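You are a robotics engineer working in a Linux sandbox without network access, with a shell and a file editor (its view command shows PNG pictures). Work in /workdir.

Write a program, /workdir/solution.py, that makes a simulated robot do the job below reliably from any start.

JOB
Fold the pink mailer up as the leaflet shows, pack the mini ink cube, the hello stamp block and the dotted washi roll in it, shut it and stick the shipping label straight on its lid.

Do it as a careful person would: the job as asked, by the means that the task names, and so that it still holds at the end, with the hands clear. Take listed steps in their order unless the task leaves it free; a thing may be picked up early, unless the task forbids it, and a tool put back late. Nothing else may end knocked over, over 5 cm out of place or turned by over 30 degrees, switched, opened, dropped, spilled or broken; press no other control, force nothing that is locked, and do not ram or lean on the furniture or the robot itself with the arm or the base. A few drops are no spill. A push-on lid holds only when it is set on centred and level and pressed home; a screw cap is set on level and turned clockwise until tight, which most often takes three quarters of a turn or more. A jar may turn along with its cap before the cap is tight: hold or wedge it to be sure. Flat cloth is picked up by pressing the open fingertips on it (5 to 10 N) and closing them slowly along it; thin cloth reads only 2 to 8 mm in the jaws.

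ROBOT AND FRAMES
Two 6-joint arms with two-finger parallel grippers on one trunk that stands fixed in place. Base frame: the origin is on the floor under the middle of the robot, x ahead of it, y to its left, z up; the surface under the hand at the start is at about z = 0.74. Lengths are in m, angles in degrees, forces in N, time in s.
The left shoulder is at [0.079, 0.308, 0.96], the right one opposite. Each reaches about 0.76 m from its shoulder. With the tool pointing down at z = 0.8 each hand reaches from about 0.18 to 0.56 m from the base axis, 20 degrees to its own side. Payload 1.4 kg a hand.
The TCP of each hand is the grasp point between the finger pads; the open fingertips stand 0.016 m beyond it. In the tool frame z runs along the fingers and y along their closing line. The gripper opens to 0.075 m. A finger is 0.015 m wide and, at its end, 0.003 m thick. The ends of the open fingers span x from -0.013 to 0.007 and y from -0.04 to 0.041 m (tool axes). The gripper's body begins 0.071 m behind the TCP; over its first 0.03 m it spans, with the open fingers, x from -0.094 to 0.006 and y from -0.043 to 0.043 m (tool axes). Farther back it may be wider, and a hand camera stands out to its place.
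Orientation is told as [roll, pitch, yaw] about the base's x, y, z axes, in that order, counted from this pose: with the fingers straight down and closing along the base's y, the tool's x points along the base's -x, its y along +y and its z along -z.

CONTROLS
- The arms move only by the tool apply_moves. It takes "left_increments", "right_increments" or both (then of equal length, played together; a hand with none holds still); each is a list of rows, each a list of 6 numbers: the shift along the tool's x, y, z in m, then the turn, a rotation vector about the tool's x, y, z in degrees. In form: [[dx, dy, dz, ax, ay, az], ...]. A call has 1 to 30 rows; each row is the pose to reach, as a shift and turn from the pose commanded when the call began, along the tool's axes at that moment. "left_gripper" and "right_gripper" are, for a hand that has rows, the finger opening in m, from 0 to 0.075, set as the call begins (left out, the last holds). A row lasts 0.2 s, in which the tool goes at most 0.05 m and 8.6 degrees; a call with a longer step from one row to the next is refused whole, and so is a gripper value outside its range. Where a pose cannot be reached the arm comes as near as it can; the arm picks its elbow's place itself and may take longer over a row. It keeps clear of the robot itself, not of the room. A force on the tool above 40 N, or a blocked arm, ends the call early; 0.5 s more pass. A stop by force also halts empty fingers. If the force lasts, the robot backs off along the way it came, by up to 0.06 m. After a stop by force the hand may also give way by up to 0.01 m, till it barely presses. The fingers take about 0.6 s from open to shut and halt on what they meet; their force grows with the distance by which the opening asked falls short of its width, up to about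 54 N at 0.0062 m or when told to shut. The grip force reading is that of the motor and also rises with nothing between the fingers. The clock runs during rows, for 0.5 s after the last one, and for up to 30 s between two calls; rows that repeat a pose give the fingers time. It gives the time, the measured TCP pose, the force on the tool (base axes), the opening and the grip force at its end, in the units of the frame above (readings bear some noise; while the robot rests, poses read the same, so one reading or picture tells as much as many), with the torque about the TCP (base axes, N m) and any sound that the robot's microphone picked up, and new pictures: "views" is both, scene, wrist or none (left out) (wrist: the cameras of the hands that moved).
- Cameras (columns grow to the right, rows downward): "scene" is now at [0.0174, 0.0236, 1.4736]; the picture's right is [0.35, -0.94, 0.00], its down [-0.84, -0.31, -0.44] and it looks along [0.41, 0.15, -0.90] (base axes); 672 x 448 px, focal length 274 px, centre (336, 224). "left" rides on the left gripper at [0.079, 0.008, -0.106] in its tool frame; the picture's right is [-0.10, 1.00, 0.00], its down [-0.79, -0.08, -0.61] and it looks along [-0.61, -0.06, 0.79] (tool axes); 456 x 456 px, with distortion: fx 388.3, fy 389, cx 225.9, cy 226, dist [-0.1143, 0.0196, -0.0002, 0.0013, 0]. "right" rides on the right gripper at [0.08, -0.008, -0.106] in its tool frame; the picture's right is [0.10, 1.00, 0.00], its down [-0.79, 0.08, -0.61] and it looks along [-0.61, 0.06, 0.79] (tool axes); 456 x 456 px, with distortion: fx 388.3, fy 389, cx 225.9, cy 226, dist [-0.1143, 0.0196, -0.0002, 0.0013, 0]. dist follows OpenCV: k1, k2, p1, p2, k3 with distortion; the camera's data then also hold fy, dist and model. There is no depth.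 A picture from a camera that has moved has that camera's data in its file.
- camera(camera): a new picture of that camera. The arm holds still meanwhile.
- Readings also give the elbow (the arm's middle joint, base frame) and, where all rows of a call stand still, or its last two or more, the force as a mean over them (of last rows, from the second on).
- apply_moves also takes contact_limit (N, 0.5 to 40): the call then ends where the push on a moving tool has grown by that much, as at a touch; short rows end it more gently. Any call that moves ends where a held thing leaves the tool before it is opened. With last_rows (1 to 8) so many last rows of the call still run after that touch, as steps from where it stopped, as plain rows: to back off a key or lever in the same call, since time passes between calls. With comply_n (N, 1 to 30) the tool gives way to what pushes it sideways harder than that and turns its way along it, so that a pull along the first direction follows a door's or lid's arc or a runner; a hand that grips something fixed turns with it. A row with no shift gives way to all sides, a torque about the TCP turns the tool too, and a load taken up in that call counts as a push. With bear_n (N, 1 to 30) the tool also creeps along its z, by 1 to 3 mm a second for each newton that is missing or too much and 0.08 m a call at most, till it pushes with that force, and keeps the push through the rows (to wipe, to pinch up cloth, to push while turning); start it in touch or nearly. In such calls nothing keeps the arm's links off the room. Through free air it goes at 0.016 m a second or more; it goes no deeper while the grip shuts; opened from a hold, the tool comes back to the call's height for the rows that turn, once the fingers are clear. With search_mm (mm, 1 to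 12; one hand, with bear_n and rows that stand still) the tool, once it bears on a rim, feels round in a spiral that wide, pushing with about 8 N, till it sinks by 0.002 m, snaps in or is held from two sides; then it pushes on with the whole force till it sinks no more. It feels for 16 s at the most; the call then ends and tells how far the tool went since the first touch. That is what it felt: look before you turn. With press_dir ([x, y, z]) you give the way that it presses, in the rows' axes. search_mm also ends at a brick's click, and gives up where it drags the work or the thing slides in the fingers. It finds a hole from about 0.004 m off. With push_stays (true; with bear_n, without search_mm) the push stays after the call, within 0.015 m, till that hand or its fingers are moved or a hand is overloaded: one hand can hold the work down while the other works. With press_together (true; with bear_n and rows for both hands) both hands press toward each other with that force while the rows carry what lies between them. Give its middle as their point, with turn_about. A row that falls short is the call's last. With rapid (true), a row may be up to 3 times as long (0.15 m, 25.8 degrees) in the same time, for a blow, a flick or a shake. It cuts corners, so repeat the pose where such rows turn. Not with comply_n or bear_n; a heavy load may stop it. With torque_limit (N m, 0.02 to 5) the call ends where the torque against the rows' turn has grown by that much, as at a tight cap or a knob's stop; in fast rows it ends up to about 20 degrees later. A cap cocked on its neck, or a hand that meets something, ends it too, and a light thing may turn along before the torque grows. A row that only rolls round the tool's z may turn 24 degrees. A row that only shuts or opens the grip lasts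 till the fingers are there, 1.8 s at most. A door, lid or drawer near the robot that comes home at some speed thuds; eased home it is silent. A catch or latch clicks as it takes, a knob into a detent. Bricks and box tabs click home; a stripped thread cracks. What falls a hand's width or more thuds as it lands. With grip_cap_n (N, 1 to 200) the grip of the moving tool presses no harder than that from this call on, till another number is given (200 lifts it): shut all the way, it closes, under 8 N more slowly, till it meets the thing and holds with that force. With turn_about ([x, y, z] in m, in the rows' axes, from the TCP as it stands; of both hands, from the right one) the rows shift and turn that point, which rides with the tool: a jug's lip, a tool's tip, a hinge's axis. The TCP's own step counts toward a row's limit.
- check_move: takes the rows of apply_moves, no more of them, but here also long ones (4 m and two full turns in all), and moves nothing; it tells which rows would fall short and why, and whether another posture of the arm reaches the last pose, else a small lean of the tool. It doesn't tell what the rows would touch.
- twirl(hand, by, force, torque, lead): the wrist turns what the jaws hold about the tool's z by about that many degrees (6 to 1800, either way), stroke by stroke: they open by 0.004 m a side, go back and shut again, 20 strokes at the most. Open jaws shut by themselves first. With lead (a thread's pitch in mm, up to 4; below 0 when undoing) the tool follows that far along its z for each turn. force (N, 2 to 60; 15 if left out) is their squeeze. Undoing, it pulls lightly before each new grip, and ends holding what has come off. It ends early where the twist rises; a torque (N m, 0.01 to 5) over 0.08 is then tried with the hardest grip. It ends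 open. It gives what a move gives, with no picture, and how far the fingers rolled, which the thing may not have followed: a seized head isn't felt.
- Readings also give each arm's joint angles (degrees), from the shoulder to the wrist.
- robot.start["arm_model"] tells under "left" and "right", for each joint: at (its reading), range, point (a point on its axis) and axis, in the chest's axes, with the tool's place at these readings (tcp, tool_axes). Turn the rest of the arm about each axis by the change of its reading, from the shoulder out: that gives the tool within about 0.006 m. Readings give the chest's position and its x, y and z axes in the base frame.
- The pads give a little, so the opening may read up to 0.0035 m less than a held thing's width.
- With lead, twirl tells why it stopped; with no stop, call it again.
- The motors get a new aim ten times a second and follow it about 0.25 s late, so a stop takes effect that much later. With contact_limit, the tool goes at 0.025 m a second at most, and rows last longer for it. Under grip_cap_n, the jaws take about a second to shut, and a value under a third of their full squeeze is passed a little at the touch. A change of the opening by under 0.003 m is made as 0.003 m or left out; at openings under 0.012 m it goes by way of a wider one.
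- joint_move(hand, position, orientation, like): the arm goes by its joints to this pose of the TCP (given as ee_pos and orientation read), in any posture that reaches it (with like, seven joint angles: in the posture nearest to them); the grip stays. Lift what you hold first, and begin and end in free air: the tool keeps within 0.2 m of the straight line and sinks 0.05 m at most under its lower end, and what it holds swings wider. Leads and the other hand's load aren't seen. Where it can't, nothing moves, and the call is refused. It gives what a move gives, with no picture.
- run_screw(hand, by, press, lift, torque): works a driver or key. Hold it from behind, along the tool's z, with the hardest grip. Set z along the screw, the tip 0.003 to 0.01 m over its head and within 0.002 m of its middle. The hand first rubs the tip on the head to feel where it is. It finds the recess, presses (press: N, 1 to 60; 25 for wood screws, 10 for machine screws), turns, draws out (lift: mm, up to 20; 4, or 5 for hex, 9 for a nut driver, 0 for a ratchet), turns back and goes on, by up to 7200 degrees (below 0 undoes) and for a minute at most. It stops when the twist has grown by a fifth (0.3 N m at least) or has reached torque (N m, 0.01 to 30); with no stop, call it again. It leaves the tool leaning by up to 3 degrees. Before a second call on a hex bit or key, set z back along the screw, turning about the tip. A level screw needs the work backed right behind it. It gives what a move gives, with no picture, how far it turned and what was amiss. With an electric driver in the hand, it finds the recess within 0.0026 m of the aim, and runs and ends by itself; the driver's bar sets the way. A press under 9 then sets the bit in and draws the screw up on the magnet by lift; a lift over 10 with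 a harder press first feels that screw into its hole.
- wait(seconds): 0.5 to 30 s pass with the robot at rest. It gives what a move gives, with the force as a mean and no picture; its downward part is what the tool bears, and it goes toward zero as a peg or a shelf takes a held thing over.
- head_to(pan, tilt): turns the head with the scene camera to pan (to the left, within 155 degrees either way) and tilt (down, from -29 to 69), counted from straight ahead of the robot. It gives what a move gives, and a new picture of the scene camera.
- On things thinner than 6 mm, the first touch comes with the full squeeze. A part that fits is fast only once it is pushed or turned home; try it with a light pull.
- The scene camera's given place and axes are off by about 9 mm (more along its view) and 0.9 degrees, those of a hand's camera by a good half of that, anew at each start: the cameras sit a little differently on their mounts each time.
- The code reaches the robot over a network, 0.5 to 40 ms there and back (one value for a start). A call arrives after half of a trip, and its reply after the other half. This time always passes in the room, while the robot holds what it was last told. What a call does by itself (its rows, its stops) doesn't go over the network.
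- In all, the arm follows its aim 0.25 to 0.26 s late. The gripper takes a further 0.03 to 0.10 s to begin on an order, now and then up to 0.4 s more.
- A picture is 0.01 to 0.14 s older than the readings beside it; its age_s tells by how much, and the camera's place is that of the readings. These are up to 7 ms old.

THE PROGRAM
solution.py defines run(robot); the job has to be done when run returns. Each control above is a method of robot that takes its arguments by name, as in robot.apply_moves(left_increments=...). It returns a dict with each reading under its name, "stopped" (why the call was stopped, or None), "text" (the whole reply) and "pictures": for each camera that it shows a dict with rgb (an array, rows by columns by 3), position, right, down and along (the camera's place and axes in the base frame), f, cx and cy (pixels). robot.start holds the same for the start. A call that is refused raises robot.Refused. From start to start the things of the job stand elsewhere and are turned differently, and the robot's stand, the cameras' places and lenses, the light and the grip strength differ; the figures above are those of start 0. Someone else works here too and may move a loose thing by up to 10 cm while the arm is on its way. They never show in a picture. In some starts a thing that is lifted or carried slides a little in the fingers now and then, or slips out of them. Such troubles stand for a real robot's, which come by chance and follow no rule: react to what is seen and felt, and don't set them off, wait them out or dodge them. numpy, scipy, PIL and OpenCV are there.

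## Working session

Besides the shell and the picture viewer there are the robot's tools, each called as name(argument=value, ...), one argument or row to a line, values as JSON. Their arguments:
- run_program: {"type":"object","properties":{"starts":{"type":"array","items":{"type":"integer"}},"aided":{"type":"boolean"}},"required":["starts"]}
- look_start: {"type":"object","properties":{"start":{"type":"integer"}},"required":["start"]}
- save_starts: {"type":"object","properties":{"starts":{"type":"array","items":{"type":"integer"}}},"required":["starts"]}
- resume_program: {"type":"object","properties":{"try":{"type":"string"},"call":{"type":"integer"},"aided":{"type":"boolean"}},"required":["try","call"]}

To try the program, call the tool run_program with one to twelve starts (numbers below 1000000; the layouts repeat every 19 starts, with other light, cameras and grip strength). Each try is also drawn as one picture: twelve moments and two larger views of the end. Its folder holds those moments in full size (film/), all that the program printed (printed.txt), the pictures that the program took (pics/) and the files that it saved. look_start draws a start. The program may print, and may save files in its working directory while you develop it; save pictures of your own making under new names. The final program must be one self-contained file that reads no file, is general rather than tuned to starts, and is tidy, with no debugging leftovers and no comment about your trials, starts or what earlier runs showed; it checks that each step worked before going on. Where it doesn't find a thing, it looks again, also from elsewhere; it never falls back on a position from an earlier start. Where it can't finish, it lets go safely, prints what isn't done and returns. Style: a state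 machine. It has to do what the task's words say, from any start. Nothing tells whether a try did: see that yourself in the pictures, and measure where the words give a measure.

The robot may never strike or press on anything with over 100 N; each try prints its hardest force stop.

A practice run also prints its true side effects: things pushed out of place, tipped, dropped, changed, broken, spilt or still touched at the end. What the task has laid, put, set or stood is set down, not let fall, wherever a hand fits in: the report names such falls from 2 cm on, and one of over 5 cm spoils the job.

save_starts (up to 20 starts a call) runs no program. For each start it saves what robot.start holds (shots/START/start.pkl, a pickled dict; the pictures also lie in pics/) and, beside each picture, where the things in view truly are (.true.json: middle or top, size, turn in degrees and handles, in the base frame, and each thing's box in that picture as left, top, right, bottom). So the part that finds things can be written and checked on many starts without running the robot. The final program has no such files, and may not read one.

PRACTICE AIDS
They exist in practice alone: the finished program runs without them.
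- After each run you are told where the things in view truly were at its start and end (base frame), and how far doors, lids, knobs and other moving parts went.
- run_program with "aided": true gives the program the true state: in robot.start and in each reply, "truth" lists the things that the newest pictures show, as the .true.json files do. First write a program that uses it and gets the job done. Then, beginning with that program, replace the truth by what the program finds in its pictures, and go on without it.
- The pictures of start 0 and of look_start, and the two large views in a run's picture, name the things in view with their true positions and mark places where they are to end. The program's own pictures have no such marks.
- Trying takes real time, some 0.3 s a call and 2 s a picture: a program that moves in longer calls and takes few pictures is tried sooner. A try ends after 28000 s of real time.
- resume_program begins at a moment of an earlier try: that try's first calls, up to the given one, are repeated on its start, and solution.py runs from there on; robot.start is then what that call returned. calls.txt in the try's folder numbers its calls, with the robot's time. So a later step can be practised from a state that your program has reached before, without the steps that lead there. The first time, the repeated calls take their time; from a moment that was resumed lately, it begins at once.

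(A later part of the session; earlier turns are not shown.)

```bash
cd /workdir && cat src/30_vision.py src/40_tracker.py
```

```text
# ---------------------------------------------------------------------------------------------
# The robot's own shape, as convex lumps

CAMERA_MOUNT = {
    "left": frame((78.92, 7.38, -121.79), turn((-28.412, -31.349, 91.751))),
    "right": frame((80.97, -7.25, -122.88), turn((-30.532, -27.698, 81.105))),
}
FINGER_LUMPS = (  # x, z and thickness
    ((6, 0, 1.8), (-6, 0, 1.8), (7, -25, 6), (-30, -25, 7)),
    ((7, -25, 6), (-30, -25, 7), (8, -62, 21), (-55, -50, 18), (8, -80, 21), (-55, -80, 24)),
    ((-55, -50, 18), (-55, -80, 24), (-92, -66, 29), (-92, -80, 29)),
)
BASE_PLATE = ((-75, 152), (-425, 425), (85, 146))


def block(xs, ys, zs):
    return np.array([(x, y, z) for x in xs for y in ys for z in zs], float)


def drum(a, b, radius):
    u = unit(cross(b - a, vec(0.37, 0.59, 0.71)))
    angles = np.arange(0, 360, 36)
    ring = radius * (np.outer(cos(angles), u) + np.outer(sin(angles), cross(unit(b - a), u)))
    return np.vstack([a + ring, b + ring])


def hand_lumps(hand, pose, gap):
    eye = CAMERA_MOUNT[hand][:3, 3] + (2, 0, -8)
    lumps = [[(x, s * (gap / 2 + y), z) for x, z, thick in lump for y in (0, thick)]
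             for lump in FINGER_LUMPS for s in (1, -1)]
    lumps += [block((-94, 8), (-gap / 2 - 29, gap / 2 + 29), (-74, -88)), block((-94, 8), (-44, 44), (-76, -102)),
              drum(vec(-44, 0, -100), vec(-44, 0, -215), 31), block((-92, -70), (-16, 16), (-100, -122)),
              eye + block((-15, 15), (-12, 12), (-15, 15)), drum(eye, vec(-20, 0, -130), 5)]
    return [place(pose, lump) for lump in lumps]


def arm_lumps(hand, chain, gap):
    p = chain.points
    outward = SIDE[hand] * chain.axes[4]
    knuckle = p[2] + 60 * turn(-(90 - FOREARM_BEND) * chain.axes[2]) @ chain.ways[2]
    return hand_lumps(hand, chain.pose, gap) + [
        drum(p[4] + 30 * outward, p[4] + 102 * outward, 33), drum(p[3] + 10 * outward, p[4] + 10 * outward, 42),
        drum(p[3] - 45 * chain.axes[3], p[3] + 45 * chain.axes[3], 36), drum(knuckle, p[3], 40),
        np.vstack([drum(point - 52 * chain.axes[2], point + 52 * chain.axes[2], 42) for point in (p[2], knuckle)]),
        drum(p[1], p[2], 48)]


# ---------------------------------------------------------------------------------------------
# Pictures

class View:
    """One picture, its lens, and the robot's state when it was taken."""

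    def __init__(self, name, picture, joints, swings, gaps):
        self.name, self.rgb = name, np.asarray(picture["rgb"])
        self.joints, self.swings, self.gaps = joints, swings, gaps
        self.focal = vec(picture["f"], picture.get("fy", picture["f"]))
        self.centre = vec(picture["cx"], picture["cy"])
        self.dist = np.asarray(picture.get("dist", np.zeros(5)), float)
        self.given = frame(to_world(picture["position"]), np.array([picture[k] for k in ("right", "down", "along")]).T)
        self.pose = self.given

    def project(self, points):
        """Pixels of world points; those behind or far beside the camera land well outside the picture."""
        local = (np.asarray(points, float) - self.pose[:3, 3]) @ self.pose[:3, :3]
        flat = local[..., :2] / np.maximum(local[..., 2:], 1.0)
        k1, k2, p1, p2, _ = self.dist
        r2 = np.minimum((flat ** 2).sum(axis=-1, keepdims=True), 2.0)
        skew = 2 * np.clip(flat @ vec(p2, p1), -0.01, 0.01)[..., None]
        return self.centre + self.focal * (flat * (1 + k1 * r2 + k2 * r2 ** 2 + skew) + r2 * vec(p2, p1))

    def rays(self, pixels):
        flat = ((np.asarray(pixels, float) - self.centre) / self.focal).reshape(-1, 1, 2)
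        flat = cv2.undistortPoints(flat, np.eye(3), self.dist)[:, 0]
        return np.c_[flat, np.ones(len(flat))] @ self.pose[:3, :3].T

    def on_level(self, pixels, height):
        rays, eye = self.rays(pixels), self.pose[:3, 3]
        return eye + rays * ((height - eye[2]) / np.minimum(rays[:, 2:], -1e-3))

    def inside(self, pixels, margin=0):
        return ((pixels >= margin) & (pixels < vec(*self.rgb.shape[1::-1]) - 1 - margin)).all(axis=-1)

    def colours(self, blur):
        return cv2.GaussianBlur(self.rgb.astype(np.float32), (0, 0), blur)

    def mask_of(self, lumps, grow):
        mask = np.zeros(self.rgb.shape[:2], np.uint8)
        for lump in lumps:
            ahead = (lump - self.pose[:3, 3]) @ self.pose[:3, 2] > 15
            if ahead.sum() >= 3:
                cv2.fillConvexPoly(mask, cv2.convexHull(self.project(lump[ahead]).round().astype(np.int32)), 1)
        return cv2.dilate(mask, np.ones((2 * grow + 1, 2 * grow + 1), np.uint8))


def sample(image, pixels, order=1):
    return map_coordinates(image, [pixels[..., 1], pixels[..., 0]], order=order, mode="nearest")


def redness(colours):
    """Above zero on the pink card, near zero on grey things, below zero on the green mat."""
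    return (colours[..., 0] - colours[..., 1]) / (colours[..., 0] + colours[..., 1] + 20)


def find_fingertips(views):
    """Pixels of the two open fingertips' corners, from pictures with differing backgrounds."""
    view = views[0]
    bright = np.percentile([v.colours(0.6).max(axis=2) for v in views], 85, axis=0)
    to_camera = view.pose @ inverse(CAMERA_MOUNT[view.name])
    across, along = np.meshgrid(np.arange(20, 60, 0.1), np.arange(-22, 18, 0.1))
    pixels = []
    for s in (1, -1):
        grid = view.project(place(to_camera, np.stack([np.full_like(across, 6), s * across, along], axis=-1)))
        patch = sample(bright, grid)
        level = (np.percentile(patch[:60], 8) + np.percentile(patch[100:], 60)) / 2
        _, labels = cv2.connectedComponents((patch < level).astype(np.uint8))
        if not labels[0].any():
            return None
        finger = labels == np.bincount(labels[0][labels[0] > 0]).argmax()
        end = np.flatnonzero(finger.sum(axis=1) > 4).max()
        if not 35 < end < len(patch) - 5 or finger[end - 30].sum() > 75:
            return None
        pixels.append(grid[end, np.flatnonzero(finger[end - 30]).max() - 15])
    return np.array(pixels)


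# ---------------------------------------------------------------------------------------------
# One estimate of the arms' errors, the cameras' mounts and the mailer's pose and folds

ARM_AT = {"left": 0, "right": 29}  # 17 kinematic errors, 6 of the camera's mount, 6 of momentary slack
SCENE_AT, BOX_AT, CREASE_AT = 58, 64, 70
ARM_SPREAD = [6, 5, 4, 0.4, 0.5, 0.5, 0.4, 0.4, 0.5, 2, 2, 2.5] + [0.55] * 5 + [5] * 3 + [0.4] * 3
SLACK = vec(0.06, 0.05, 0.03, 0.08, 0.05, 0.05)
FINGERTIP_CORNERS = np.array([(6, 39.0, -1.1), (6, -39.0, -1.1)])


class Edges:
    """Points on the mailer's rim with the places where one picture shows them."""

    def __init__(self, view, panel, local, normal, target, found):
        self.view, self.expected = view, panel
        self.panel, self.local, self.normal, self.target = panel[found], local[found], normal[found], target[found]
        self.miss = np.zeros(found.sum())


class Tracker:
    NAMES = list(PANELS)
    MOVED_BY = np.array([[crease in lineage(name) for crease in CREASES] for name in PANELS])

    def __init__(self):
        spread = (ARM_SPREAD + list(SLACK)) * 2 + [6, 6, 10, 0.8, 0.8, 0.8] + [0.01] * (6 + len(CREASES))
        self.state = np.zeros(len(spread))
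        self.cover = np.diag(np.square(spread))
        for at in ARM_AT.values():
            self.state[at + 4] = -1.0
        self.edges = []

    # -- what is known

    @property
    def box(self):
        x = self.state[BOX_AT:BOX_AT + 6]
        return frame(x[:3], turn((x[3], x[4], 0)) @ turn(x[5] * EZ))

    @property
    def angles(self):
        return dict(zip(CREASES, self.state[CREASE_AT:]))

    def panels(self):
        return folded(self.box, self.angles)

    def errors(self, hand):
        return self.state[ARM_AT[hand]:ARM_AT[hand] + 17]

    def chain(self, hand, view):
        slack = self.state[ARM_AT[hand] + 23:ARM_AT[hand] + 29]
        return true_chain(hand, view.joints[hand] + slack, self.errors(hand), view.swings[hand])

    def aim(self, view):
        """Gives the view its true pose; returns the camera's motion per unit of each unknown."""
        spin, slide = np.zeros((2, len(self.state), 3))

        def turns(index, axes, points):
            spin[index:index + len(axes)] = np.radians(axes)
            slide[index:index + len(axes)] = np.cross(points, np.radians(axes))

        if view.name == "scene":
            at, mount = SCENE_AT, view.given
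        else:
            at, chain = ARM_AT[view.name], self.chain(view.name, view)
            slide[at:at + 3], slide[at + 12:at + 17] = np.eye(3), chain.ways
            turns(at + 3, np.eye(3), chain.points[0])
            turns(at + 6, chain.axes, chain.points)
            turns(at + 23, chain.axes, chain.points)
            at, mount = at + 17, chain.pose @ CAMERA_MOUNT[view.name]
        view.pose = mount @ frame(self.state[at:at + 3], turn(self.state[at + 3:at + 6]))
        slide[at:at + 3] = mount[:3, :3].T
        turns(at + 3, mount[:3, :3].T, view.pose[:3, 3])
        return spin, slide

    def robot_mask(self, view):
        lumps = [lump for hand in HANDS for lump in arm_lumps(hand, self.chain(hand, view), view.gaps[hand])]
        return view.mask_of(lumps + [block(*BASE_PLATE)], 2 if view.name == "scene" else 5)

    # -- what may have changed

    def reset(self, index, value, spread):
        self.state[index] = value
        self.cover[index, :] = self.cover[:, index] = 0
        self.cover[index, index] = np.square(spread)

    def put_box(self, x, y, yaw, shift, twist):
        self.reset(BOX_AT + np.arange(6), (x, y, 0, 0, 0, yaw), (shift, shift, 0.01, 0.01, 0.01, twist))

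    def loosen(self, shift, twist):
        index = BOX_AT + np.array([0, 1, 5])
        self.cover[index, index] += np.square([shift, shift, twist])

    def expect(self, crease, angle=None, spread=10.0):
        index = CREASE_AT + CREASES.index(crease)
        self.reset(index, self.state[index] if angle is None else angle, spread)

    # -- what the pictures add

    def find_edges(self, view, images, reach):
        """Searches across each visible piece of rim for the step from card to what lies behind it."""
        red, tint, hidden = images
        poses, eye = self.panels(), view.pose[:3, 3]
        parts = []
        for number, (name, pose) in enumerate(poses.items()):
            rim = RIMS[name]
            face = CARD if place(inverse(pose), eye)[2] > 0 else 0.0
            local = np.c_[rim[:, :2], np.full(len(rim), face)]
            points = place(pose, local)
            parts.append((np.full(len(rim), number), local, points, rim[:, 2:] @ pose[:3, :2].T,
                          np.tile(pose[:3, 2], (len(rim), 1))))
        panel, local, points, outward, facing = (np.concatenate(part) for part in zip(*parts))
        pixels = view.project(points)
        along = unit(view.project(points + np.cross(facing, outward)) - pixels)
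        normal = np.c_[along[:, 1], -along[:, 0]]
        normal *= np.sign(((view.project(points + outward) - pixels) * normal).sum(axis=1))[:, None]
        square = np.abs((unit(points - eye) * facing).sum(axis=1))
        keep = np.flatnonzero(view.inside(pixels, 5) & (square > 0.1) & (sample(hidden, pixels, 0) == 0))
        if len(keep):
            beside = eye + view.rays(pixels[keep] + 3 * normal[keep])
            keep = keep[np.isinf(first_hit(poses, eye, beside))]
        panel, local, pixels, normal = panel[keep], local[keep], pixels[keep], normal[keep]

        steps = np.arange(-reach - 4, reach + 4.1, 0.5)
        line = pixels[:, None] + steps[None, :, None] * normal[:, None]
        light, colour, blocked = sample(red, line), sample(tint, line), sample(hidden, line, 0)
        drop = (light[:, 6:-10] - light[:, 10:-6]) / (light[:, :-16] + 20)
        plausible = (colour[:, :-16] > 0.05) & (colour[:, 16:] < -0.08) & (blocked[:, 8:-8] == 0)
        score = drop * plausible * np.exp(-0.5 * (steps[8:-8] / reach) ** 2)
        score[:, [0, -1]] = 0
        rows, best = np.arange(len(score)), np.clip(score.argmax(axis=1), 1, score.shape[1] - 2)
        before, peak, after = (drop[rows, best + k] for k in (-1, 0, 1))
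        offset = steps[8:-8][best] + 0.25 * np.clip((before - after) / np.minimum(before - 2 * peak + after, -1e-5), -2, 2)
        return Edges(view, panel, local, normal, pixels + offset[:, None] * normal, score[rows, best] > 0.08)

    def rows_for(self, view, points, normal, target):
        """Misses along the normals in pixels, and their slopes for motions of the camera and of the points."""
        spin, slide = self.aim(view)
        pixels = view.project(points)
        slope = np.stack([((view.project(points + 0.1 * e) - pixels) * normal).sum(axis=1) / 0.1 for e in np.eye(3)], 1)
        moment = np.cross(points, slope)
        return ((target - pixels) * normal).sum(axis=1), -(slope @ slide.T + moment @ spin.T), slope, moment

    def edge_rows(self, edges):
        poses = self.panels()
        stack = np.array(list(poses.values()))[edges.panel]
        points = np.einsum("nij,nj->ni", stack[:, :3, :3], edges.local) + stack[:, :3, 3]
        edges.miss, rows, slope, moment = self.rows_for(edges.view, points, edges.normal, edges.target)
        axes = np.radians([EX, EY, EZ] + [poses[name][:3, :3] @ PANELS[name].axis for name in CREASES])
        pivots = [self.box[:3, 3]] * 3 + [place(poses[name], PANELS[name].pivot) for name in CREASES]
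        rows[:, BOX_AT:BOX_AT + 3] = slope
        rows[:, BOX_AT + 3:] = moment @ axes.T + slope @ np.cross(pivots, axes).T
        rows[:, CREASE_AT:] *= self.MOVED_BY[edges.panel]
        return rows

    def update(self, views, reaches=(20, 12, 7, 4, 3)):
        """Fits all unknowns to the pictures, searching ever nearer to where the edges are expected."""
        for at in ARM_AT.values():
            self.reset(at + 23 + np.arange(6), 0, SLACK)
        before, firmness = self.state.copy(), np.linalg.inv(self.cover)
        images = [(view.colours(0.7)[..., 0], redness(view.colours(1.0))) for view in views]
        for reach in reaches:
            self.edges = []
            for view, image in zip(views, images):
                self.aim(view)
                span = max(3, reach // 3) if view.name == "scene" else reach
                self.edges.append(self.find_edges(view, (*image, self.robot_mask(view)), span))
            for _ in range(3):
                weight, pull = firmness.copy(), firmness @ (before - self.state)
                for edges in self.edges:
                    if len(edges.miss):
                        rows = self.edge_rows(edges)
                        noise = max(0.6, reach / (15 if edges.view.name == "scene" else 5))
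                        trust = 1 / (8 * (noise ** 2 + edges.miss ** 2))
                        weight += rows.T @ (rows * trust[:, None])
                        pull += rows.T @ (trust * edges.miss)
                self.state += np.linalg.solve(weight, pull)
        self.cover = np.linalg.inv(weight)
        for view in views:
            self.aim(view)

    def fit_fingertips(self, view, pixels):
        """Ties a hand's camera to its fingers."""
        before, firmness = self.state.copy(), np.linalg.inv(self.cover)
        at = ARM_AT[view.name] + 17
        for _ in range(3):
            points = np.repeat(place(self.chain(view.name, view).pose, FINGERTIP_CORNERS), 2, axis=0)
            miss, rows, _, _ = self.rows_for(view, points, np.tile(np.eye(2), (2, 1)), np.repeat(pixels, 2, axis=0))
            rows[:, :at] = rows[:, at + 6:] = 0
            weight = firmness + rows.T @ rows / 0.6 ** 2
            self.state += np.linalg.solve(weight, firmness @ (before - self.state) + rows.T @ miss / 0.6 ** 2)
        self.cover = np.linalg.inv(weight)

    def agreement(self, *names):
        """Share and number of the expected rim points that the last pictures showed in their place."""
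        numbers = [self.NAMES.index(name) for name in names or self.NAMES]
        expected = sum(np.isin(edges.expected, numbers).sum() for edges in self.edges)
        shown = sum((np.isin(edges.panel, numbers) & (np.abs(edges.miss) < 1.5)).sum() for edges in self.edges)
        return shown / max(expected, 1), shown
```

```bash
cd /workdir && cat src/50_motion.py src/60_job.py dev/harness.py dev/build.py
```

```text
# ---------------------------------------------------------------------------------------------
# Moving the arms

JOINT_DRAG = vec(0.28, 0.68, 0.54, 0.36, 0.48, 0.38)  # degrees by which friction holds a joint back
JOINT_SPRING = vec(80, 80, 80, 10, 10, 10)  # N m per radian
ROW_TIME = 0.2


def in_steps(paths, shift, twist):
    """Splits the legs of equally long paths alike, so that no step is longer than given."""
    steps = {hand: [] for hand in paths}
    for leg in range(len(next(iter(paths.values()))) - 1):
        spans = np.array([apart(poses[leg], poses[leg + 1]) for poses in paths.values()])
        count = max(1, int(np.ceil((spans / (shift, twist)).max() - 0.05)))
        for hand, poses in paths.items():
            steps[hand] += [blend(poses[leg], poses[leg + 1], (k + 1) / count) for k in range(count)]
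    return steps


def shortfall(reply):
    for length, angle in re.findall(r"short by ([\d.]+) m and ([\d.]+) degrees", reply["text"]):
        if float(length) > 0.008 or float(angle) > 6:
            return "out of reach"
    return None


class Arm:
    """What one arm has been told."""

    def __init__(self, hand, reply):
        self.goal = read_joints(reply, hand)
        self.command = read_pose(reply, hand)
        self.heading = np.zeros(6)
        self.trim = np.zeros(6)
        self.push = np.zeros(3)
        self.in_step = False


class Body:
    """Moves the fingertips along true paths, allowing for the arms' errors, friction and give."""

    def __init__(self, robot, tracker):
        self.robot, self.tracker, self.reply = robot, tracker, robot.start
        self.arms = {hand: Arm(hand, self.reply) for hand in HANDS}
        self.sounds = []

    # -- readings

    def note(self, reply):
        self.reply = reply
        self.sounds += [str(value) for key, value in reply.items() if "sound" in key or "heard" in key]

    def chain(self, hand, q):
        return true_chain(hand, q, self.tracker.errors(hand), self.arms[hand].heading[0])

    def pose(self, hand):
        """Where the hand is."""
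        return self.chain(hand, read_joints(self.reply, hand)).pose

    def goal(self, hand):
        """Where the hand was last sent."""
        return true_chain(hand, self.arms[hand].goal, self.tracker.errors(hand)).pose

    def gap(self, hand):
        return 1000 * self.reply[hand + "_finger_gap"]

    def view(self, name):
        picture = self.robot.camera(camera=name)["pictures"][name]
        view = View(name, picture, {hand: read_joints(self.reply, hand) for hand in HANDS},
                    {hand: self.arms[hand].heading[0] for hand in HANDS}, {hand: self.gap(hand) for hand in HANDS})
        self.tracker.aim(view)
        return view

    def joints_for(self, hand, pose):
        """The joint readings at which the hand truly has a pose, and their room to the limits."""
        asked, errors = pose, self.tracker.errors(hand)
        for _ in range(3):
            q, room = solve_arm(hand, asked)
            asked = Chain(hand, q).pose @ inverse(true_chain(hand, q, errors).pose) @ pose
        return solve_arm(hand, asked)

    # -- commands

    def command_for(self, hand, q, push):
        """The pose to ask for, so that the joints come to q and the fingertips exert push."""
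        arm = self.arms[hand]
        heading = np.clip(arm.heading + (q - arm.goal) / 0.06, -1, 1)
        arm.trim *= (1 - np.abs(heading - arm.heading) / 2) * np.exp(-np.abs(q - arm.goal) / 3)
        arm.goal, arm.heading, arm.push = q, heading, push
        give = np.degrees(Chain(hand, q).levers(Chain(hand, q).pose[:3, 3]) @ push / 1000 / JOINT_SPRING)
        lead = JOINT_DRAG * heading + arm.trim + give
        lead[0] += JOINT_PLAY[0] * heading[0]
        return Chain(hand, q + lead).pose

    def send(self, commands, grips=None, **options):
        """Plays lists of commanded poses, one a row. Card that slides in the fingers only interrupts them."""
        to_tcp = frame(-TIP_BEYOND_TCP * EZ)
        slips = 0
        while len(next(iter(commands.values()))):
            commands = in_steps({hand: [self.arms[hand].command] + poses for hand, poses in commands.items()}, 46, 8)
            arguments = dict(options)
            for hand, poses in commands.items():
                back = inverse(self.arms[hand].command @ to_tcp)
                steps = [back @ pose @ to_tcp for pose in poses[:30]]
                arguments[hand + "_increments"] = [[*(step[:3, 3] / 1000).tolist(), *rotvec_of(step[:3, :3]).tolist()]
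                                                   for step in steps]
                if hand in (grips or {}):
                    arguments[hand + "_gripper"] = float(np.clip(grips[hand], 0, OPEN)) / 1000
            try:
                self.note(self.robot.apply_moves(**arguments))
                problem = self.reply["stopped"] or shortfall(self.reply)
            except self.robot.Refused as refusal:
                problem = str(refusal)
            if problem and "left the tool" in problem and slips < 6:
                slips += 1
                done = int(re.search(r"row (\d+)", problem + " row 1").group(1)) - 1
                for hand, arm in self.arms.items():
                    commands.setdefault(hand, [arm.command] * len(poses))
                    arm.command = read_pose(self.reply, hand)
            elif problem:
                for hand in HANDS if self.reply["stopped"] else commands:
                    self.arms[hand] = Arm(hand, self.reply)
                raise Trouble(f"a move was cut short ({problem})")
            else:
                done = 30
                for hand, poses in commands.items():
                    self.arms[hand].command = poses[:30][-1]
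            commands = {hand: poses[done:] for hand, poses in commands.items()}

    def play(self, joint_paths, pushes=None, grips=None, **options):
        """Plays joint paths together; a hand's push changes evenly to its new value."""
        count = max(len(path) for path in joint_paths.values())
        commands = {}
        for hand, path in joint_paths.items():
            path = list(path) + [path[-1]] * (count - len(path))
            push = np.asarray((pushes or {}).get(hand, np.zeros(3)), float)
            if push.ndim == 1:
                old = self.arms[hand].push
                push = [old + (push - old) * min(1.0, (k + 1) / min(count, 2)) for k in range(count)]
            commands[hand] = [self.command_for(hand, q, push[min(k, len(push) - 1)]) for k, q in enumerate(path)]
        self.send(commands, grips, **options)

    def follow(self, paths, speed=60.0, pushes=None, grips=None, **options):
        """Leads the hands straight through their lists of poses, in step with each other."""
        legs = max(len(path) for path in paths.values())
        stops = {hand: [self.goal(hand)] + list(path) + [path[-1]] * (legs - len(path)) for hand, path in paths.items()}
        joint_paths = {hand: [] for hand in paths}
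        for hand, poses in in_steps(stops, speed * ROW_TIME, min(6.0, speed / 8)).items():
            for pose in poses:
                q, room = self.joints_for(hand, pose)
                if room < 1:
                    raise Trouble(f"the {hand} hand cannot reach {pose[:3, 3].round()}")
                joint_paths[hand].append(q)
        self.play(joint_paths, pushes, grips, **options)

    def move(self, hand, *poses, speed=60.0, push=(0, 0, 0), gap=None, **options):
        self.follow({hand: poses}, speed, {hand: push}, None if gap is None else {hand: gap}, **options)

    def grip(self, hand, gap, **options):
        """Sets the fingers' opening and waits for them."""
        self.send({hand: [self.arms[hand].command] * 2}, {hand: gap}, **options)

    def settle(self, *hands, within=0.7, tries=3):
        """Trims the command until the free hands are where they were sent."""
        for _ in range(tries):
            astray = [hand for hand in hands if apart(self.pose(hand), self.goal(hand))[0] > within]
            for hand in astray:
                arm = self.arms[hand]
                miss = arm.goal - read_joints(self.reply, hand)
                miss[0] += JOINT_PLAY[0] * arm.heading[0]
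                turned_back = (miss * arm.heading < 0) & (np.abs(miss) > 0.08)
                arm.trim = np.where(turned_back, 0, arm.trim + miss)
                arm.heading = np.where(turned_back, np.sign(miss), arm.heading)
            if astray:
                self.play({hand: [self.arms[hand].goal] for hand in astray})

    def get_in_step(self, hand):
        """Makes the commanded pose known again by naming it outright. Needs free air."""
        pose = read_pose(self.reply, hand)
        position = (place(pose, -TIP_BEYOND_TCP * EZ) + MAT_HEIGHT * EZ) / 1000
        try:
            self.note(self.robot.joint_move(hand=hand, position=position.tolist(), like=self.reply[hand + "_joint angles"],
                                            orientation=list(self.reply[hand + "_orientation"])))
        except self.robot.Refused:
            return
        self.arms[hand] = Arm(hand, self.reply)
        self.arms[hand].command, self.arms[hand].in_step = pose, True

    def swing(self, targets, grips=None, speed=130.0):
        """Takes free hands to poses by turning their joints evenly."""
        ends, count = {}, 1
        for hand, pose in targets.items():
            if not self.arms[hand].in_step:
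                self.get_in_step(hand)
            ends[hand], room = self.joints_for(hand, pose)
            if room < 1:
                raise Trouble(f"the {hand} hand cannot reach {pose[:3, 3].round()}")
            poses = [Chain(hand, q).pose for q in np.linspace(self.arms[hand].goal, ends[hand], 9)]
            spans = np.array([apart(a, b) for a, b in zip(poses, poses[1:])])
            count = max(count, int(np.ceil(8 * (spans / (speed * ROW_TIME, 6.5)).max())))
        shares = np.r_[np.arange(1, count), count - 0.4, count - 0.1, count] / count
        self.play({hand: self.arms[hand].goal + np.outer(shares, q - self.arms[hand].goal) for hand, q in ends.items()},
                  grips=grips)


def stance(tip, camera_side, lean=0.0, towards=0.0):
    """A hand pose: fingers down, camera to one compass side, the wrist then leant towards another."""
    rotation = turn(lean * vec(-sin(towards), cos(towards), 0)) @ turn((camera_side + 180) * EZ) @ DOWN
    return frame(tip, rotation)


PARKED = {hand: stance((290, 400 * SIDE[hand], 190), 180) for hand in HANDS}


class Job:
    def __init__(self, robot):
        self.robot, self.tracker = robot, Tracker()
        self.body = Body(robot, self.tracker)

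    def look(self, *names, **options):
        views = [self.body.view(name) for name in names]
        self.tracker.update(views, **options)
        return views

    def calibrate(self):
        for hand, s in SIDE.items():
            views = []
            for x, y, z, side, lean, towards in ((-20, 110, 110, 180, 0, 0), (10, 70, 60, 100, 10, 90), (20, 110, 50, 60, 30, 130),
                                                 (-30, 60, 40, 150, 30, 130), (-50, 110, 45, 200, 35, 90), (0, 120, 45, 235, 5, 90),
                                                 (-50, 100, 30, 170, 0, 0)):
                self.body.swing({hand: self.tracker.box @ stance((x, s * y, z), s * side, lean, s * towards)})
                views.append(self.body.view(hand))
                if len(views) == 3:
                    self.tracker.fit_fingertips(views[0], find_fingertips(views))
                    self.tracker.update(views, (40, 25, 12, 7, 4, 3))
            self.tracker.update(views[3:])
            self.body.swing({hand: PARKED[hand]})



# ================= practice harness (not part of the final program) =================
import pickle, base64, zlib, time, traceback, copy, sys
np.set_printoptions(precision=1, suppress=True, linewidth=200)
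SHORT={'front wall':'front','back wall':'back','lid':'lid','tuck flap':'flap'}
for _s in HANDS: SHORT.update({_s+' outer wall':_s+' outer',_s+' wall top':_s+' top',_s+' inner wall':_s+' inner',_s+' front ear':_s+' front ear',_s+' back ear':_s+' back ear',_s+' lid wing':_s+' wing'})
def abbr(n): return n if ' ' not in n else ''.join(w[0] for w in n.split())
LOGF=[]
def log(*a):
    if not LOGF: LOGF.append(open('log.txt','w'))
    print(*a,file=LOGF[0],flush=True)
def plain(o):
    if isinstance(o,dict): return {k:plain(v) for k,v in o.items()}
    if isinstance(o,(list,tuple)): return type(o)(plain(v) for v in o)
    if type(o).__name__ in globals() and hasattr(o,'__dict__'): return {'__cls__':type(o).__name__,**{k:plain(v) for k,v in o.__dict__.items() if k not in('robot','edges','reply','views') and not(k=='tracker' and isinstance(o,Body))}}
    return o
def unplain(o):
    if isinstance(o,dict):
        d={k:unplain(v) for k,v in o.items() if k!='__cls__'}
        if '__cls__' not in o: return d
        x=object.__new__(globals()[o['__cls__']]); x.__dict__.update(d); return x
    if isinstance(o,(list,tuple)): return type(o)(unplain(v) for v in o)
    return o
class Spy:
    def __init__(s,robot,n=0): s._r=robot; s.n=n; s.start=robot.start; s.Refused=robot.Refused; s.truth=robot.start.get('truth'); s.t=0
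    def __getattr__(s,name):
        def call(**kw):
            s.n+=1; o=getattr(s._r,name)(**kw); s.truth=o.get('truth'); s.t=o.get('time',s.t)
            odd={k:v for k,v in o.items() if not any(w in k for w in('left_','right_','joints allow','chest','head pan','text','time','pictures','truth','taken')) and v}
            if odd: log('  call',s.n,name,odd)
            return o
        return call
G={}
def truth_now():
    T={t['name']:t for t in G['spy'].truth or []}
    S={SHORT[n[12:]]:t for n,t in T.items() if n[12:] in SHORT}; A={n:t['now'] for n,t in S.items()}; m=T.get('pink mailer')
    if m and not m['tilt']:
        Bi=inverse(frame(vec(*m['centre'])*1e3,turn((m['yaw']+90)*EZ)))
        for n,t in S.items():
            par=PANELS[n].parent
            if par not in A and par!='floor' and PANELS[par].parent=='floor':
                p=place(Bi,vec(*t['pivot'])*1e3)-PANELS[par].pivot*(1,1,0); A[par]=round(atan2(p[2],p@unit(PANELS[par].pivot*(1,1,0))))
    return T,A
def overlay(tr,view,edges=None):
    im=view.rgb[...,::-1].copy(); k=1
    if view.name=='scene':
        k=3; c=view.project(tr.box[:3,3]+[30,0,20]).astype(int); o=np.clip(c-76,0,[672-152,448-152]); im=cv2.resize(im[o[1]:o[1]+152,o[0]:o[0]+152],None,fx=3,fy=3,interpolation=cv2.INTER_CUBIC)
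    else: o=np.zeros(2)
    f=lambda p:tuple(np.round(((p-o+.5)*k-.5)*8).astype(int).clip(-30000,30000).tolist())
    poses=tr.panels(); eye=view.pose[:3,3]; hid=tr.robot_mask(view)
    for n,P in poses.items():
        pts=place(P,np.c_[RIMS[n][:,:2],np.full(len(RIMS[n]),CARD/2)]); px=view.project(pts); ok=view.inside(px)&(first_hit(poses,eye,pts,n)>.99)&(sample(hid,px,0)==0)
        for p in px[ok]: cv2.circle(im,f(p),5,(255,60,0),-1,cv2.LINE_AA,3)
    if edges is not None:
        for p,m in zip(edges.target,edges.miss): cv2.circle(im,f(p),6,(0,255,255) if abs(m)<1.5 else (0,0,255),-1,cv2.LINE_AA,3)
    return im if view.name=='scene' else im[::-1,::-1].copy()
_update=Tracker.update
def spy_update(self,views,*a,**k):
    pre=copy.deepcopy(plain(self)); r=_update(self,views,*a,**k)
    if 'spy' not in G: return r
    n=G['spy'].n; T,A=truth_now(); sd=np.sqrt(np.diag(self.cover))
    pickle.dump(dict(tr=pre,post=plain(self),views=plain(views),a=a,k=k,truth=G['spy'].truth),open(f'u{n:04d}.pkl','wb'))
    for e in self.edges: cv2.imwrite(f'o{n:04d}{e.view.name[0]}.jpg',overlay(self,e.view,e),[1,88])
    m=T.get('pink mailer')
    log(f'[{n}] look',''.join(v.name[0] for v in views),'box',self.state[BOX_AT+np.array([0,1,5])],tb(m),'agr %.2f/%d'%self.agreement(),
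        ' '.join(f"{abbr(c)}={v:.0f}"+(f"~{s:.0f}" if s>1.5 else '')+(f"({A[c]:.0f})" if c in A else '') for (c,v),s in zip(self.angles.items(),sd[CREASE_AT:]) if abs(v)>.5 or abs(A.get(c,0))>.5))
    return r
Tracker.update=spy_update
def checkpoint(job,name):
    n=G['spy'].n; pickle.dump((n,plain(job)),open(f'c{n:04d}.pkl','wb')); log(f'== checkpoint {n} {name} t={G["spy"].t}')
def restore(robot):
    if RESUME is None: G['spy']=Spy(robot); return Job(G['spy'])
    n,d=pickle.loads(zlib.decompress(base64.b85decode(RESUME))); G['spy']=Spy(robot,n); old=unplain(d)
    if 'left_ee_pos' not in robot.start: G['spy'].start=G['spy'].wait(seconds=.5)
    job=Job(G['spy']); job.tracker.__dict__.update(old.tracker.__dict__); job.body.__dict__.update(old.body.__dict__)
    job.__dict__.update({k:v for k,v in old.__dict__.items() if k not in('tracker','body')})
    return job
def st(job,tag='',hands=HANDS):
    b=job.body; B=inverse(job.tracker.box); T,A=truth_now(); m=T.get('pink mailer')
    log(f'[{G["spy"].n}] {tag}',' '.join(f"{h[0]}{(B@b.pose(h))[:3,3]} e{B[:3,:3]@(b.pose(h)-b.goal(h))[:3,3]} g{b.gap(h):.1f}" for h in hands),tb(m),' '.join(f'{abbr(c)}:{A[c]:.0f}' for c in CREASES if abs(A.get(c,0))>.5))
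def sync(j,*names,**nominal):
    j.body.view('scene')
    for n,a in truth_now()[1].items(): j.tracker.expect(n,a,1)
    m=truth_now()[0].get('pink mailer')
    if m: j.tracker.put_box(m['centre'][0]*1000,m['centre'][1]*1000,m['yaw']+90,.5,.5)
    return j.look(*names)
def ang(n): return truth_now()[1].get(n,np.nan)
def tb(m): return '' if not m else 'T%.0f,%.0f,%.0f'%(m['centre'][0]*1e3,m['centre'][1]*1e3,wrap(m['yaw']+90))+(' z%.0f t%s'%(m['centre'][2]*1e3-750,m['tilt']) if m['tilt'] or m['centre'][2]>.7505 else '')
def run(robot):
    try: main(robot)
    except Exception as e: log(traceback.format_exc()[-600:])
#!/usr/bin/env python3
"""build.py EXPERIMENT.py [checkpoint.pkl] -> solution.py with harness;  build.py final -> clean solution.py"""
import sys,glob,base64,zlib
src=''.join(open(f).read() for f in sorted(glob.glob('/workdir/src/*.py')))
if sys.argv[1]!='final':
    src+=open('/workdir/dev/harness.py').read()
    open('/workdir/dev/lib.py','w').write(src)
    if sys.argv[1]=='lib': sys.exit()
    src+='\nRESUME=%r\n'%(base64.b85encode(zlib.compress(open(sys.argv[2],'rb').read())) if len(sys.argv)>2 else None)+(open('/workdir/dev/strokes.py').read() if 'W(j' in open(sys.argv[1]).read() else '')+open(sys.argv[1]).read()
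compile(src,'solution.py','exec'); open('/workdir/solution.py','w').write(src.rstrip()+'\n')
```

```bash
cd /workdir && cat dev/strokes.py dev/e3_full.py dev/e4.py dev/e3.py dev/e1.py
```

```text
MIRROR=np.diag([1.,-1,1,1])
def St(tip,cam,*leans,at=(0,0,0)):
    R=turn((cam+180)*EZ)@DOWN
    for l,t in leans: R=turn(l*vec(-sin(t),cos(t),0))@R
    return frame(tip,R)@frame(-vec(*at))
class W:
    def __init__(s,j,h): s.j,s.h,s.b=j,h,j.body
    def w(s,p): return s.j.tracker.box@(p if s.h=='left' else MIRROR@p@MIRROR)
    def local(s,p): p=inverse(s.j.tracker.box)@p; return p if s.h=='left' else MIRROR@p@MIRROR
    def here(s): return s.local(s.b.goal(s.h))
    def go(s,*P,push=(0,0,0),**k): s.b.move(s.h,*[s.w(p) for p in P],push=(np.array(push,float)*(1,SIDE[s.h],1))@s.j.tracker.box[:3,:3].T,**k)
    def path(s,P,F,speed=60,**k):
        Q=[];R=[];last=s.here(); f0=(s.b.arms[s.h].push@s.j.tracker.box[:3,:3])*(1,SIDE[s.h],1)
        for p,f in zip(P,F):
            q=in_steps({0:[last,p]},speed*ROW_TIME,6)[0]; Q+=q; R+=[f0+(vec(*f)-f0)*(i+1)/len(q) for i in range(len(q))]; last,f0=p,vec(*f)
        s.go(*Q,push=R,speed=speed*1.5,**k)
    def by(s,*d,**k): s.go(shifted(s.here(),vec(*d)),**k)
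    def swing(s,p,gap=0): s.b.swing({s.h:s.w(p)},{s.h:gap})
    def st(s,tag): st(s.j,tag,[s.h])
    def wait(s,t): s.b.note(s.j.robot.wait(seconds=t))
def on(panel,p,**a): return place(folded(np.eye(4),{k.replace('_',' '):v for k,v in a.items()})[panel],p)
def hold_floor(h,f=14):
    H=lambda z:St((-20,60,z),75,(40,80),at=(6,0,0))
    h.swing(H(75)); h.go(H(6),speed=80); h.go(H(3),push=(0,0,-f))
def keys(v,*rows): r=np.array(rows,float); return [np.interp(v,r[:,0],c) for c in r.T[1:]]
def back_ear(h,e0,w0):
    def E(e):
        lean,tow,z,w=keys(e,(0,42,66,10,w0),(22,48,70,10,w0),(45,50,74,12,w0),(68,55,90,17,w0),(85,60,102,22,w0),(92,54,135,27,w0),(105,45,155,27,w0),(130,45,164,26,w0-6),(160,45,184,25,w0-8))
        return St(on('left back ear',(51.5+z,80+38,-6),back=w,left_back_ear=e),170,(lean,tow))
    h.swing(shifted(E(e0-18),vec(0,35,30))); h.go(shifted(E(e0-18),vec(0,20,0)),E(e0-18))
    for A in(np.linspace(e0-10,20,4),(30,40,50),(60,70,80),(90,100,110),(120,130,140),(150,160)):
        h.go(*[E(e) for e in A],push=[-1.2*vec(cos(e),sin(e),0) for e in A]); h.st('ear%d'%A[-1])
    h.wait(8); h.b.view(h.h)
    h.go(*[E(e) for e in range(150,59,-10)]); h.st('off'); h.by(-10,50,40)
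def nudge_back(h,a=90):
    h.go(BH(60,168,130),BH(60),speed=100); h.go(*[BH(a) for a in np.linspace(65,a+5,5)]); h.st('nudge'); h.go(BH(a-10),BH(a-20),BH(a-20,168,140),speed=80); h.st('nudged')
def flat_ear(h):
    def P(a,r=47,dz=0,tilt=-2): return St((-72,80+r*cos(a),r*sin(a)+dz),180,(tilt,90),at=(0,-1.8,0))
    F=lambda a,n,t=.5:(0,-n*cos(a)-t*sin(a),t*cos(a)-n*sin(a))
    h.swing(P(0,55,30))
    for N in(4.5,6):
        h.go(P(0,55,10)); h.go(P(0,54,1),speed=40); h.go(P(0,50),speed=20,push=(0,-.5,-1)); h.go(P(0),push=(0,-N,-.7)); h.b.view(h.h)
        A=range(10,71,10); h.path([P(a) for a in A],[F(a,np.interp(a,(30,70),(N,2))) for a in A],speed=42); h.st('ear70')
        h.go(P(60,60),P(30,62)); h.st('rest')
        if ang('left front ear')>10: break
    h.go(P(5,52,tilt=15),P(5,42,tilt=15),P(25,34,tilt=15),*[P(a,32,tilt=10) for a in range(45,151,15)],push=(0,-.5,0)); h.st('ear150'); h.wait(8)
    h.go(*[P(a,32,tilt=10) for a in range(135,59,-15)]); h.st('off'); h.by(0,5,35)
def handle(h,top=78):
    def P(a,dz=0): return St(on('left front ear',(-82,120,1.35),front=a,left_front_ear=90)+dz*EZ,180,(np.interp(a,(0,80),(0,-20)),180),at=(0,0,-6))
    h.go(P(0,30),gap=34); h.go(P(0)); h.b.settle(h.h); h.b.grip(h.h,0,grip_cap_n=6); h.st('pinched %s'%h.b.reply[h.h+'_grasp_force'])
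    for A in(range(3,30,6),range(33,top+1,5)):
        h.path([P(a) for a in A],[5*vec(sin(a+52),0,cos(a+52)) for a in A],speed=30); h.st(str(A[-1]))
    A=range(top-10,39,-10); h.path([P(a) for a in A],[(0,0,0) for a in A],speed=40); h.go(h.here(),gap=24,grip_cap_n=200); h.by(0,0,40); h.st('free')
def grab_front(h,a0):
    def H(a,dz=0,g=34): return St(on('front',(-51.5-30,45,0),front=a)+dz*EZ,90,(42,90),at=(6,-g/2,0))
    h.go(shifted(H(a0),vec(-28,0,45)),gap=34); h.go(shifted(H(a0),vec(-28,0,0))); h.b.view(h.h)
    def H(a,g=34): return St(on('front',(-104.3,45,0),front=a)-20*EZ,90,(42,90),at=(6,-g/2,0))
    A=np.linspace(a0,90,8); h.path([H(a) for a in A],[2.5*vec(sin(a),0,cos(a)) for a in A],speed=40); h.st('90')
    P=St((-51.5,45,22),90,(42,90),at=(6,0,0))
    h.go(shifted(P,vec(4,0,8)),gap=10,speed=25); h.go(P,speed=30); h.b.grip(h.h,0,grip_cap_n=30); h.st('pinch'); h.go(P,push=(0,0,-14)); h.st('down')
U=lambda a:vec(cos(a),sin(a))
def S(o,t,i,r): return vec(83.2,1.35)+53.1*U(o)+6.9*U(o+t)+r*U(o+t+i)+1.8*U(o+t+i-90)
def SP(p,g=50,l=-2):
    lean=np.interp(p[0],(120,165),(22,0))
    return St((-28,*p),180,(lean,180),(l,90),at=(6,-g/2-1,0))
def side_up(h,R=31):
    P=SP; s=h.h
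    def T(o,t,i,r,l):
        a=o+t+i; fl=101-l
        return P(S(o,t,i,r) if a>fl else S(o,t,i,52)-(52-r)*U(fl),l=l)
    def Fm(o,t,i,r,mo,mt):
        p=S(o,t,i,r); a=p-vec(83.2,1.35); c=a-53.1*U(o); return vec(0,*np.linalg.solve([[-a[1],a[0]],[-c[1],c[0]]],[mo,mt]))
    def F(a,n,t=1): return vec(0,*(t*U(a+90)-n*U(a)))
    def seat(N): h.go(P((202,4)),P((200,1)),speed=50); h.go(P((196,.5)),speed=20,push=(0,-.5,-1)); h.go(P((195,.5)),push=(0,-N,-1))
    def C(a,r=57): return P(vec(138,.3)+r*U(a))
    h.swing(P((204,70)),50); h.go(P((204,10))); h.b.view('scene')
    for k in range(3):
        seat(4); h.go(C(13),speed=20,push=(0,-4,0)); h.go(*[C(13,58)]*5,C(13,64),push=[(0,-f,0) for f in(2,1.3,.8,.4,0,0)])
        seat(5); A=range(5,76,5)
        h.path([C(a) for a in A],[F(min(a,42),np.interp(a,(30,60,75),(6,4,2.5)),.5) for a in A]); h.st('curl')
        h.go(P((175,45)),P((202,40))); h.st('rest')
        if ang(s+' top')>10: break
    h.go(P((200,12),l=10))
    for Q in(((0,30,5),(0,38,8),(3,42,10),(10,48,11),(20,50,11),(30,50,11),(40,52,11)),((50,54,12),(60,58,12),(70,62,13),(78,66,13),(84,72,13))):
        h.path([T(*q,R,np.interp(q[0],(40,80),(10,0))) for q in Q],[Fm(*q,R if sum(q)>91 else 52,80,65) for q in Q],speed=45); h.st(str(Q[-1]))
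def side_down(h):
    for t,i,g,R,f,cap in((78,35,50,31,-3,30),(85,52,38,33,-3,30),(90,62,31,37,-2,30),(90,68,27,40,-1,30),(90,80,16,40,0,30),(90,90,0,40,-1,22),(90,90,0,46,-12,5),(90,90,0,46,-4,25)):
        h.go(SP(S(89,t,i,R),max(g,9)),push=(0,.5,f),gap=g,grip_cap_n=cap); h.st(f'i{i} g{g} F{h.b.reply[h.h+"_grasp_force"]}')
    h.go(h.here()); h.go(h.here(),gap=30); h.st('open')
def padpose(p,az,g,lean,tilt,cam=90):
    s=about(vec(*p),tilt*vec(-sin(az),cos(az),0))@stance(p,az+cam,lean,az+cam)
    k=-np.sign(s[:3,1]@vec(cos(az),sin(az),0))
    return s@frame((-6*(lean>0),k*g/2,0))
def back_pry(h):
    P=lambda a,out=0,dz=0:padpose((51.5+163*cos(a),67.4+out,163*sin(a)+dz),90,60,max(25,a),6)
    F=lambda a,n,t:(-t*sin(a),-n,t*cos(a))
    for N in(5.5,6.5,5):
        h.go(P(0,8,18),gap=60); h.go(P(0,7,1),speed=40); h.go(P(0,3,0),speed=20,push=F(0,.5,-1)); h.go(P(0,0,0),push=F(0,N,-.7))
        A=list(range(4,49,4)); h.go(*[P(a) for a in A],push=[F(a,N,1) for a in A]); h.st('top'); h.wait(1.5)
        A=list(range(44,19,-4)); h.go(*[P(a) for a in A],P(20,10),push=[F(a,N*(a-20)/28,0) for a in A]); h.st('rest')
        if ang('back')>8: break
    h.go(P(20,20,40),gap=0)
def BH(a,r=168,y=52,off=0):
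    lean,depth,tow=keys(a,(20,56,9,102),(55,55,5,97),(85,54,1,88),(125,40,0,86))
    return St(on('lid',(51.5+r,y,-depth-off),back=a),180,(lean,tow),at=(6,0,0))
def back_raise(h):
    h.go(shifted(BH(9),vec(0,35,40)),shifted(BH(9),vec(0,35,0))); h.go(BH(9)); h.b.view('left')
    h.go(*[BH(a) for a in range(15,76,6)],speed=90); h.st('75')
    h.go(*[BH(a) for a in range(65,24,-10)],speed=120); h.st('rest')
def hold_flap(h):
    H=lambda z:St((-5,152,z),90,(42,90))
    h.go(shifted(h.here(),25*EZ),H(25),gap=75); h.go(H(5),speed=40); h.go(H(3),push=(0,0,-14))
def back_over(h,a,f,first):
    Q=lambda a:BH(a,44,40,max(0,140-a)*.5)
    if first: h.go(*[BH(a) for a in range(35,136,10)],speed=90); h.go(Q(135))
    else: h.go(*[BH(a,70,40) for a in range(80,136,10)]); h.go(Q(135))
    h.go(Q(a),speed=20,push=(-f*sin(a)*.4,0,f*cos(a))); h.st(f'f{f}'); h.wait(8); h.st('8s')
    h.go(*[Q(a) for a in range(140,79,-10)]); h.st('off')
def pinch_front(h):
    P=lambda z:St((-51.5,38,z),90,(42,90),at=(6,0,0))
    h.go(P(75),gap=34,speed=100); h.go(P(27)); h.b.settle(h.h); h.b.grip(h.h,0,grip_cap_n=30); h.go(P(27),push=(0,0,-14)); h.st('pinch')
def front_ear(h,e0):
    def E(e):
        lean,tow,z=keys(e,(-20,36,118,12),(60,42,110,12),(110,48,90,16),(160,50,80,20))
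        return St(on('left front ear',(-51.5-z,80+38,-3-4*abs(sin(e))),front=89,left_front_ear=e),90,(lean,tow))
    h.swing(shifted(E(e0-22),vec(0,25,40))); h.go(shifted(E(e0-22),vec(0,15,0)),E(e0-22))
    for A in(np.linspace(e0-10,50,6),(60,70,80,90),range(100,161,10)):
        h.go(*[E(e) for e in A],push=[1.2*vec(cos(e),-sin(e),0) for e in A]); h.st('ear%d'%A[-1])
    h.wait(8); h.go(*[E(e) for e in range(150,59,-10)]); h.st('off'); h.by(0,50,40)
def main(robot):
    j=restore(robot); b=j.body; L=W(j,'left'); R=W(j,'right'); b.view('scene')
    R.go(R.here(),push=(0,0,-22)); L.by(0,40,20)
    flat_ear(L); sync(j,'scene','left',lfe=90); checkpoint(j,'flat ear'); b.view('scene')
    handle(L); sync(j,'scene','left',front=40); checkpoint(j,'front'); b.view('scene')
    L.swing(St((214,45,60),180,(25,180)),60); back_pry(L); back_raise(L); sync(j,'left','right','scene',back=33); hold_flap(R); checkpoint(j,'back45'); b.view('scene')
    for k,(a,f) in enumerate(((146,8),(149,10),(152,12))):
        back_over(L,a,f,k==0)
        if ang('back')>85: break
    sync(j,'left','right','scene',back=88,be=-6); checkpoint(j,'back')
    L.by(0,110,0); L.by(0,0,20)
    back_ear(L,j.tracker.angles['left back ear'],88); sync(j,'scene','left',lbe=92); checkpoint(j,'back ear'); b.view('scene')
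    hold_flap(L); R.by(0,0,15); R.by(-50,0,40); grab_front(R,j.tracker.angles['front']); sync(j,'scene','left','right',front=90); checkpoint(j,'grabbed')
    L.by(0,0,15); L.by(-20,40,30); side_up(L); sync(j,'left','right','scene'); checkpoint(j,'up')
    side_down(L); sync(j,'left','right','scene'); checkpoint(j,'side')
def main(robot):
    j=restore(robot); b=j.body; L=W(j,'left'); R=W(j,'right'); b.view('scene')
    side_down(L); L.by(0,0,65); sync(j,'left','right','scene',lo=90,lt=78,li=101); checkpoint(j,'side')
    assert ang('left inner')>85
    R.go(R.here()); R.go(R.here(),gap=30); R.by(0,0,45); R.by(0,100,0); pinch_front(L); sync(j,'scene','right'); checkpoint(j,'swapped')
    R.by(0,50,0); back_ear(R,j.tracker.angles['right back ear'],86); sync(j,'scene','right',rbe=92); checkpoint(j,'back ear')
    front_ear(R,0); sync(j,'scene','right',rfe=92); checkpoint(j,'front ear')
    side_up(R); sync(j,'left','right','scene',ro=85,rt=72,ri=10); checkpoint(j,'up')
    side_down(R); R.by(0,0,65); sync(j,'left','right','scene'); checkpoint(j,'side')
def main(robot):
    j=restore(robot); b=j.body; L=W(j,'left'); R=W(j,'right'); b.view('scene')
    R.go(R.here()); R.go(R.here(),gap=30); R.by(0,0,45); R.by(0,100,0); R.st('away'); pinch_front(L); sync(j,'scene','right'); checkpoint(j,'swapped')
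    R.by(0,50,0); back_ear(R,j.tracker.angles['right back ear'],86); sync(j,'scene','right',rbe=92); checkpoint(j,'back ear')
    front_ear(R,0); sync(j,'scene','right',rfe=92); checkpoint(j,'front ear')
    side_up(R); sync(j,'left','right','scene',ro=85,rt=72,ri=10); checkpoint(j,'up')
    side_down(R); R.by(0,0,65); sync(j,'left','right','scene'); checkpoint(j,'side')
def run(robot):
    j=restore(robot); b=j.body; tr=j.tracker
    m=truth_now()[0]['pink mailer']; tr.put_box(m['centre'][0]*1000,m['centre'][1]*1000,m['yaw']+90,1,1)
    b.swing(PARKED); b.note(j.robot.head_to(pan=0,tilt=64)); j.look('scene',reaches=(30,20,9,4))
    j.calibrate(); j.look('scene'); checkpoint(j,'calibrated'); B=tr.box
    b.swing({'right':B@stance((0,-40,40),-150,15,-90),'left':B@stance((-72,140,40),180,30,90)},grips={'left':0,'right':0}); st(j,'swung')
    b.follow({'right':[B@stance((0,-40,10),-150,15,-90)],'left':[B@stance((-72,140,10),180,30,90)]},speed=40); st(j,'down')
    b.settle(*HANDS); st(j,'settled')
    for f in (0,3,6,12,6):
        b.move('right',B@stance((0,-40,2),-150,15,-90),speed=20,push=(0,0,-f)); st(j,f'push{f}',['right']); log(b.reply['right_wrist_force'])
    for z in (4,2,0,-2):
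        b.move('left',B@stance((-72,140,z),180,30,90),speed=20); st(j,f'z{z}',['left']); log(b.reply['left_wrist_force'])
    b.move('left',B@stance((-72,131,1),180,30,90),speed=20,push=(0,0,-1)); st(j,'slide',['left'])
    b.move('left',B@stance((-72,124,1),180,30,90),speed=20,push=(0,-2,-1)); st(j,'slide',['left']); j.look('left')
    def arc(a,r): return B@stance((-72,80+r*cos(a),1+r*sin(a)),180,30,90)
    for a,r in((10,44),(25,42),(45,36),(70,32),(95,32)):
        b.move('left',arc(a,r),speed=25,push=(0,-2*(a<30),0)); st(j,f'arc{a}',['left'])
    tr.expect('left front ear',95,20); j.look('left','scene')
    b.move('left',arc(20,45)); st(j,'released',['left']); tr.expect('left front ear',truth_now()[1].get('left front ear',60),20); j.look('left','scene','right')
    b.note(j.robot.wait(seconds=10)); st(j,'10s',['left'])
```

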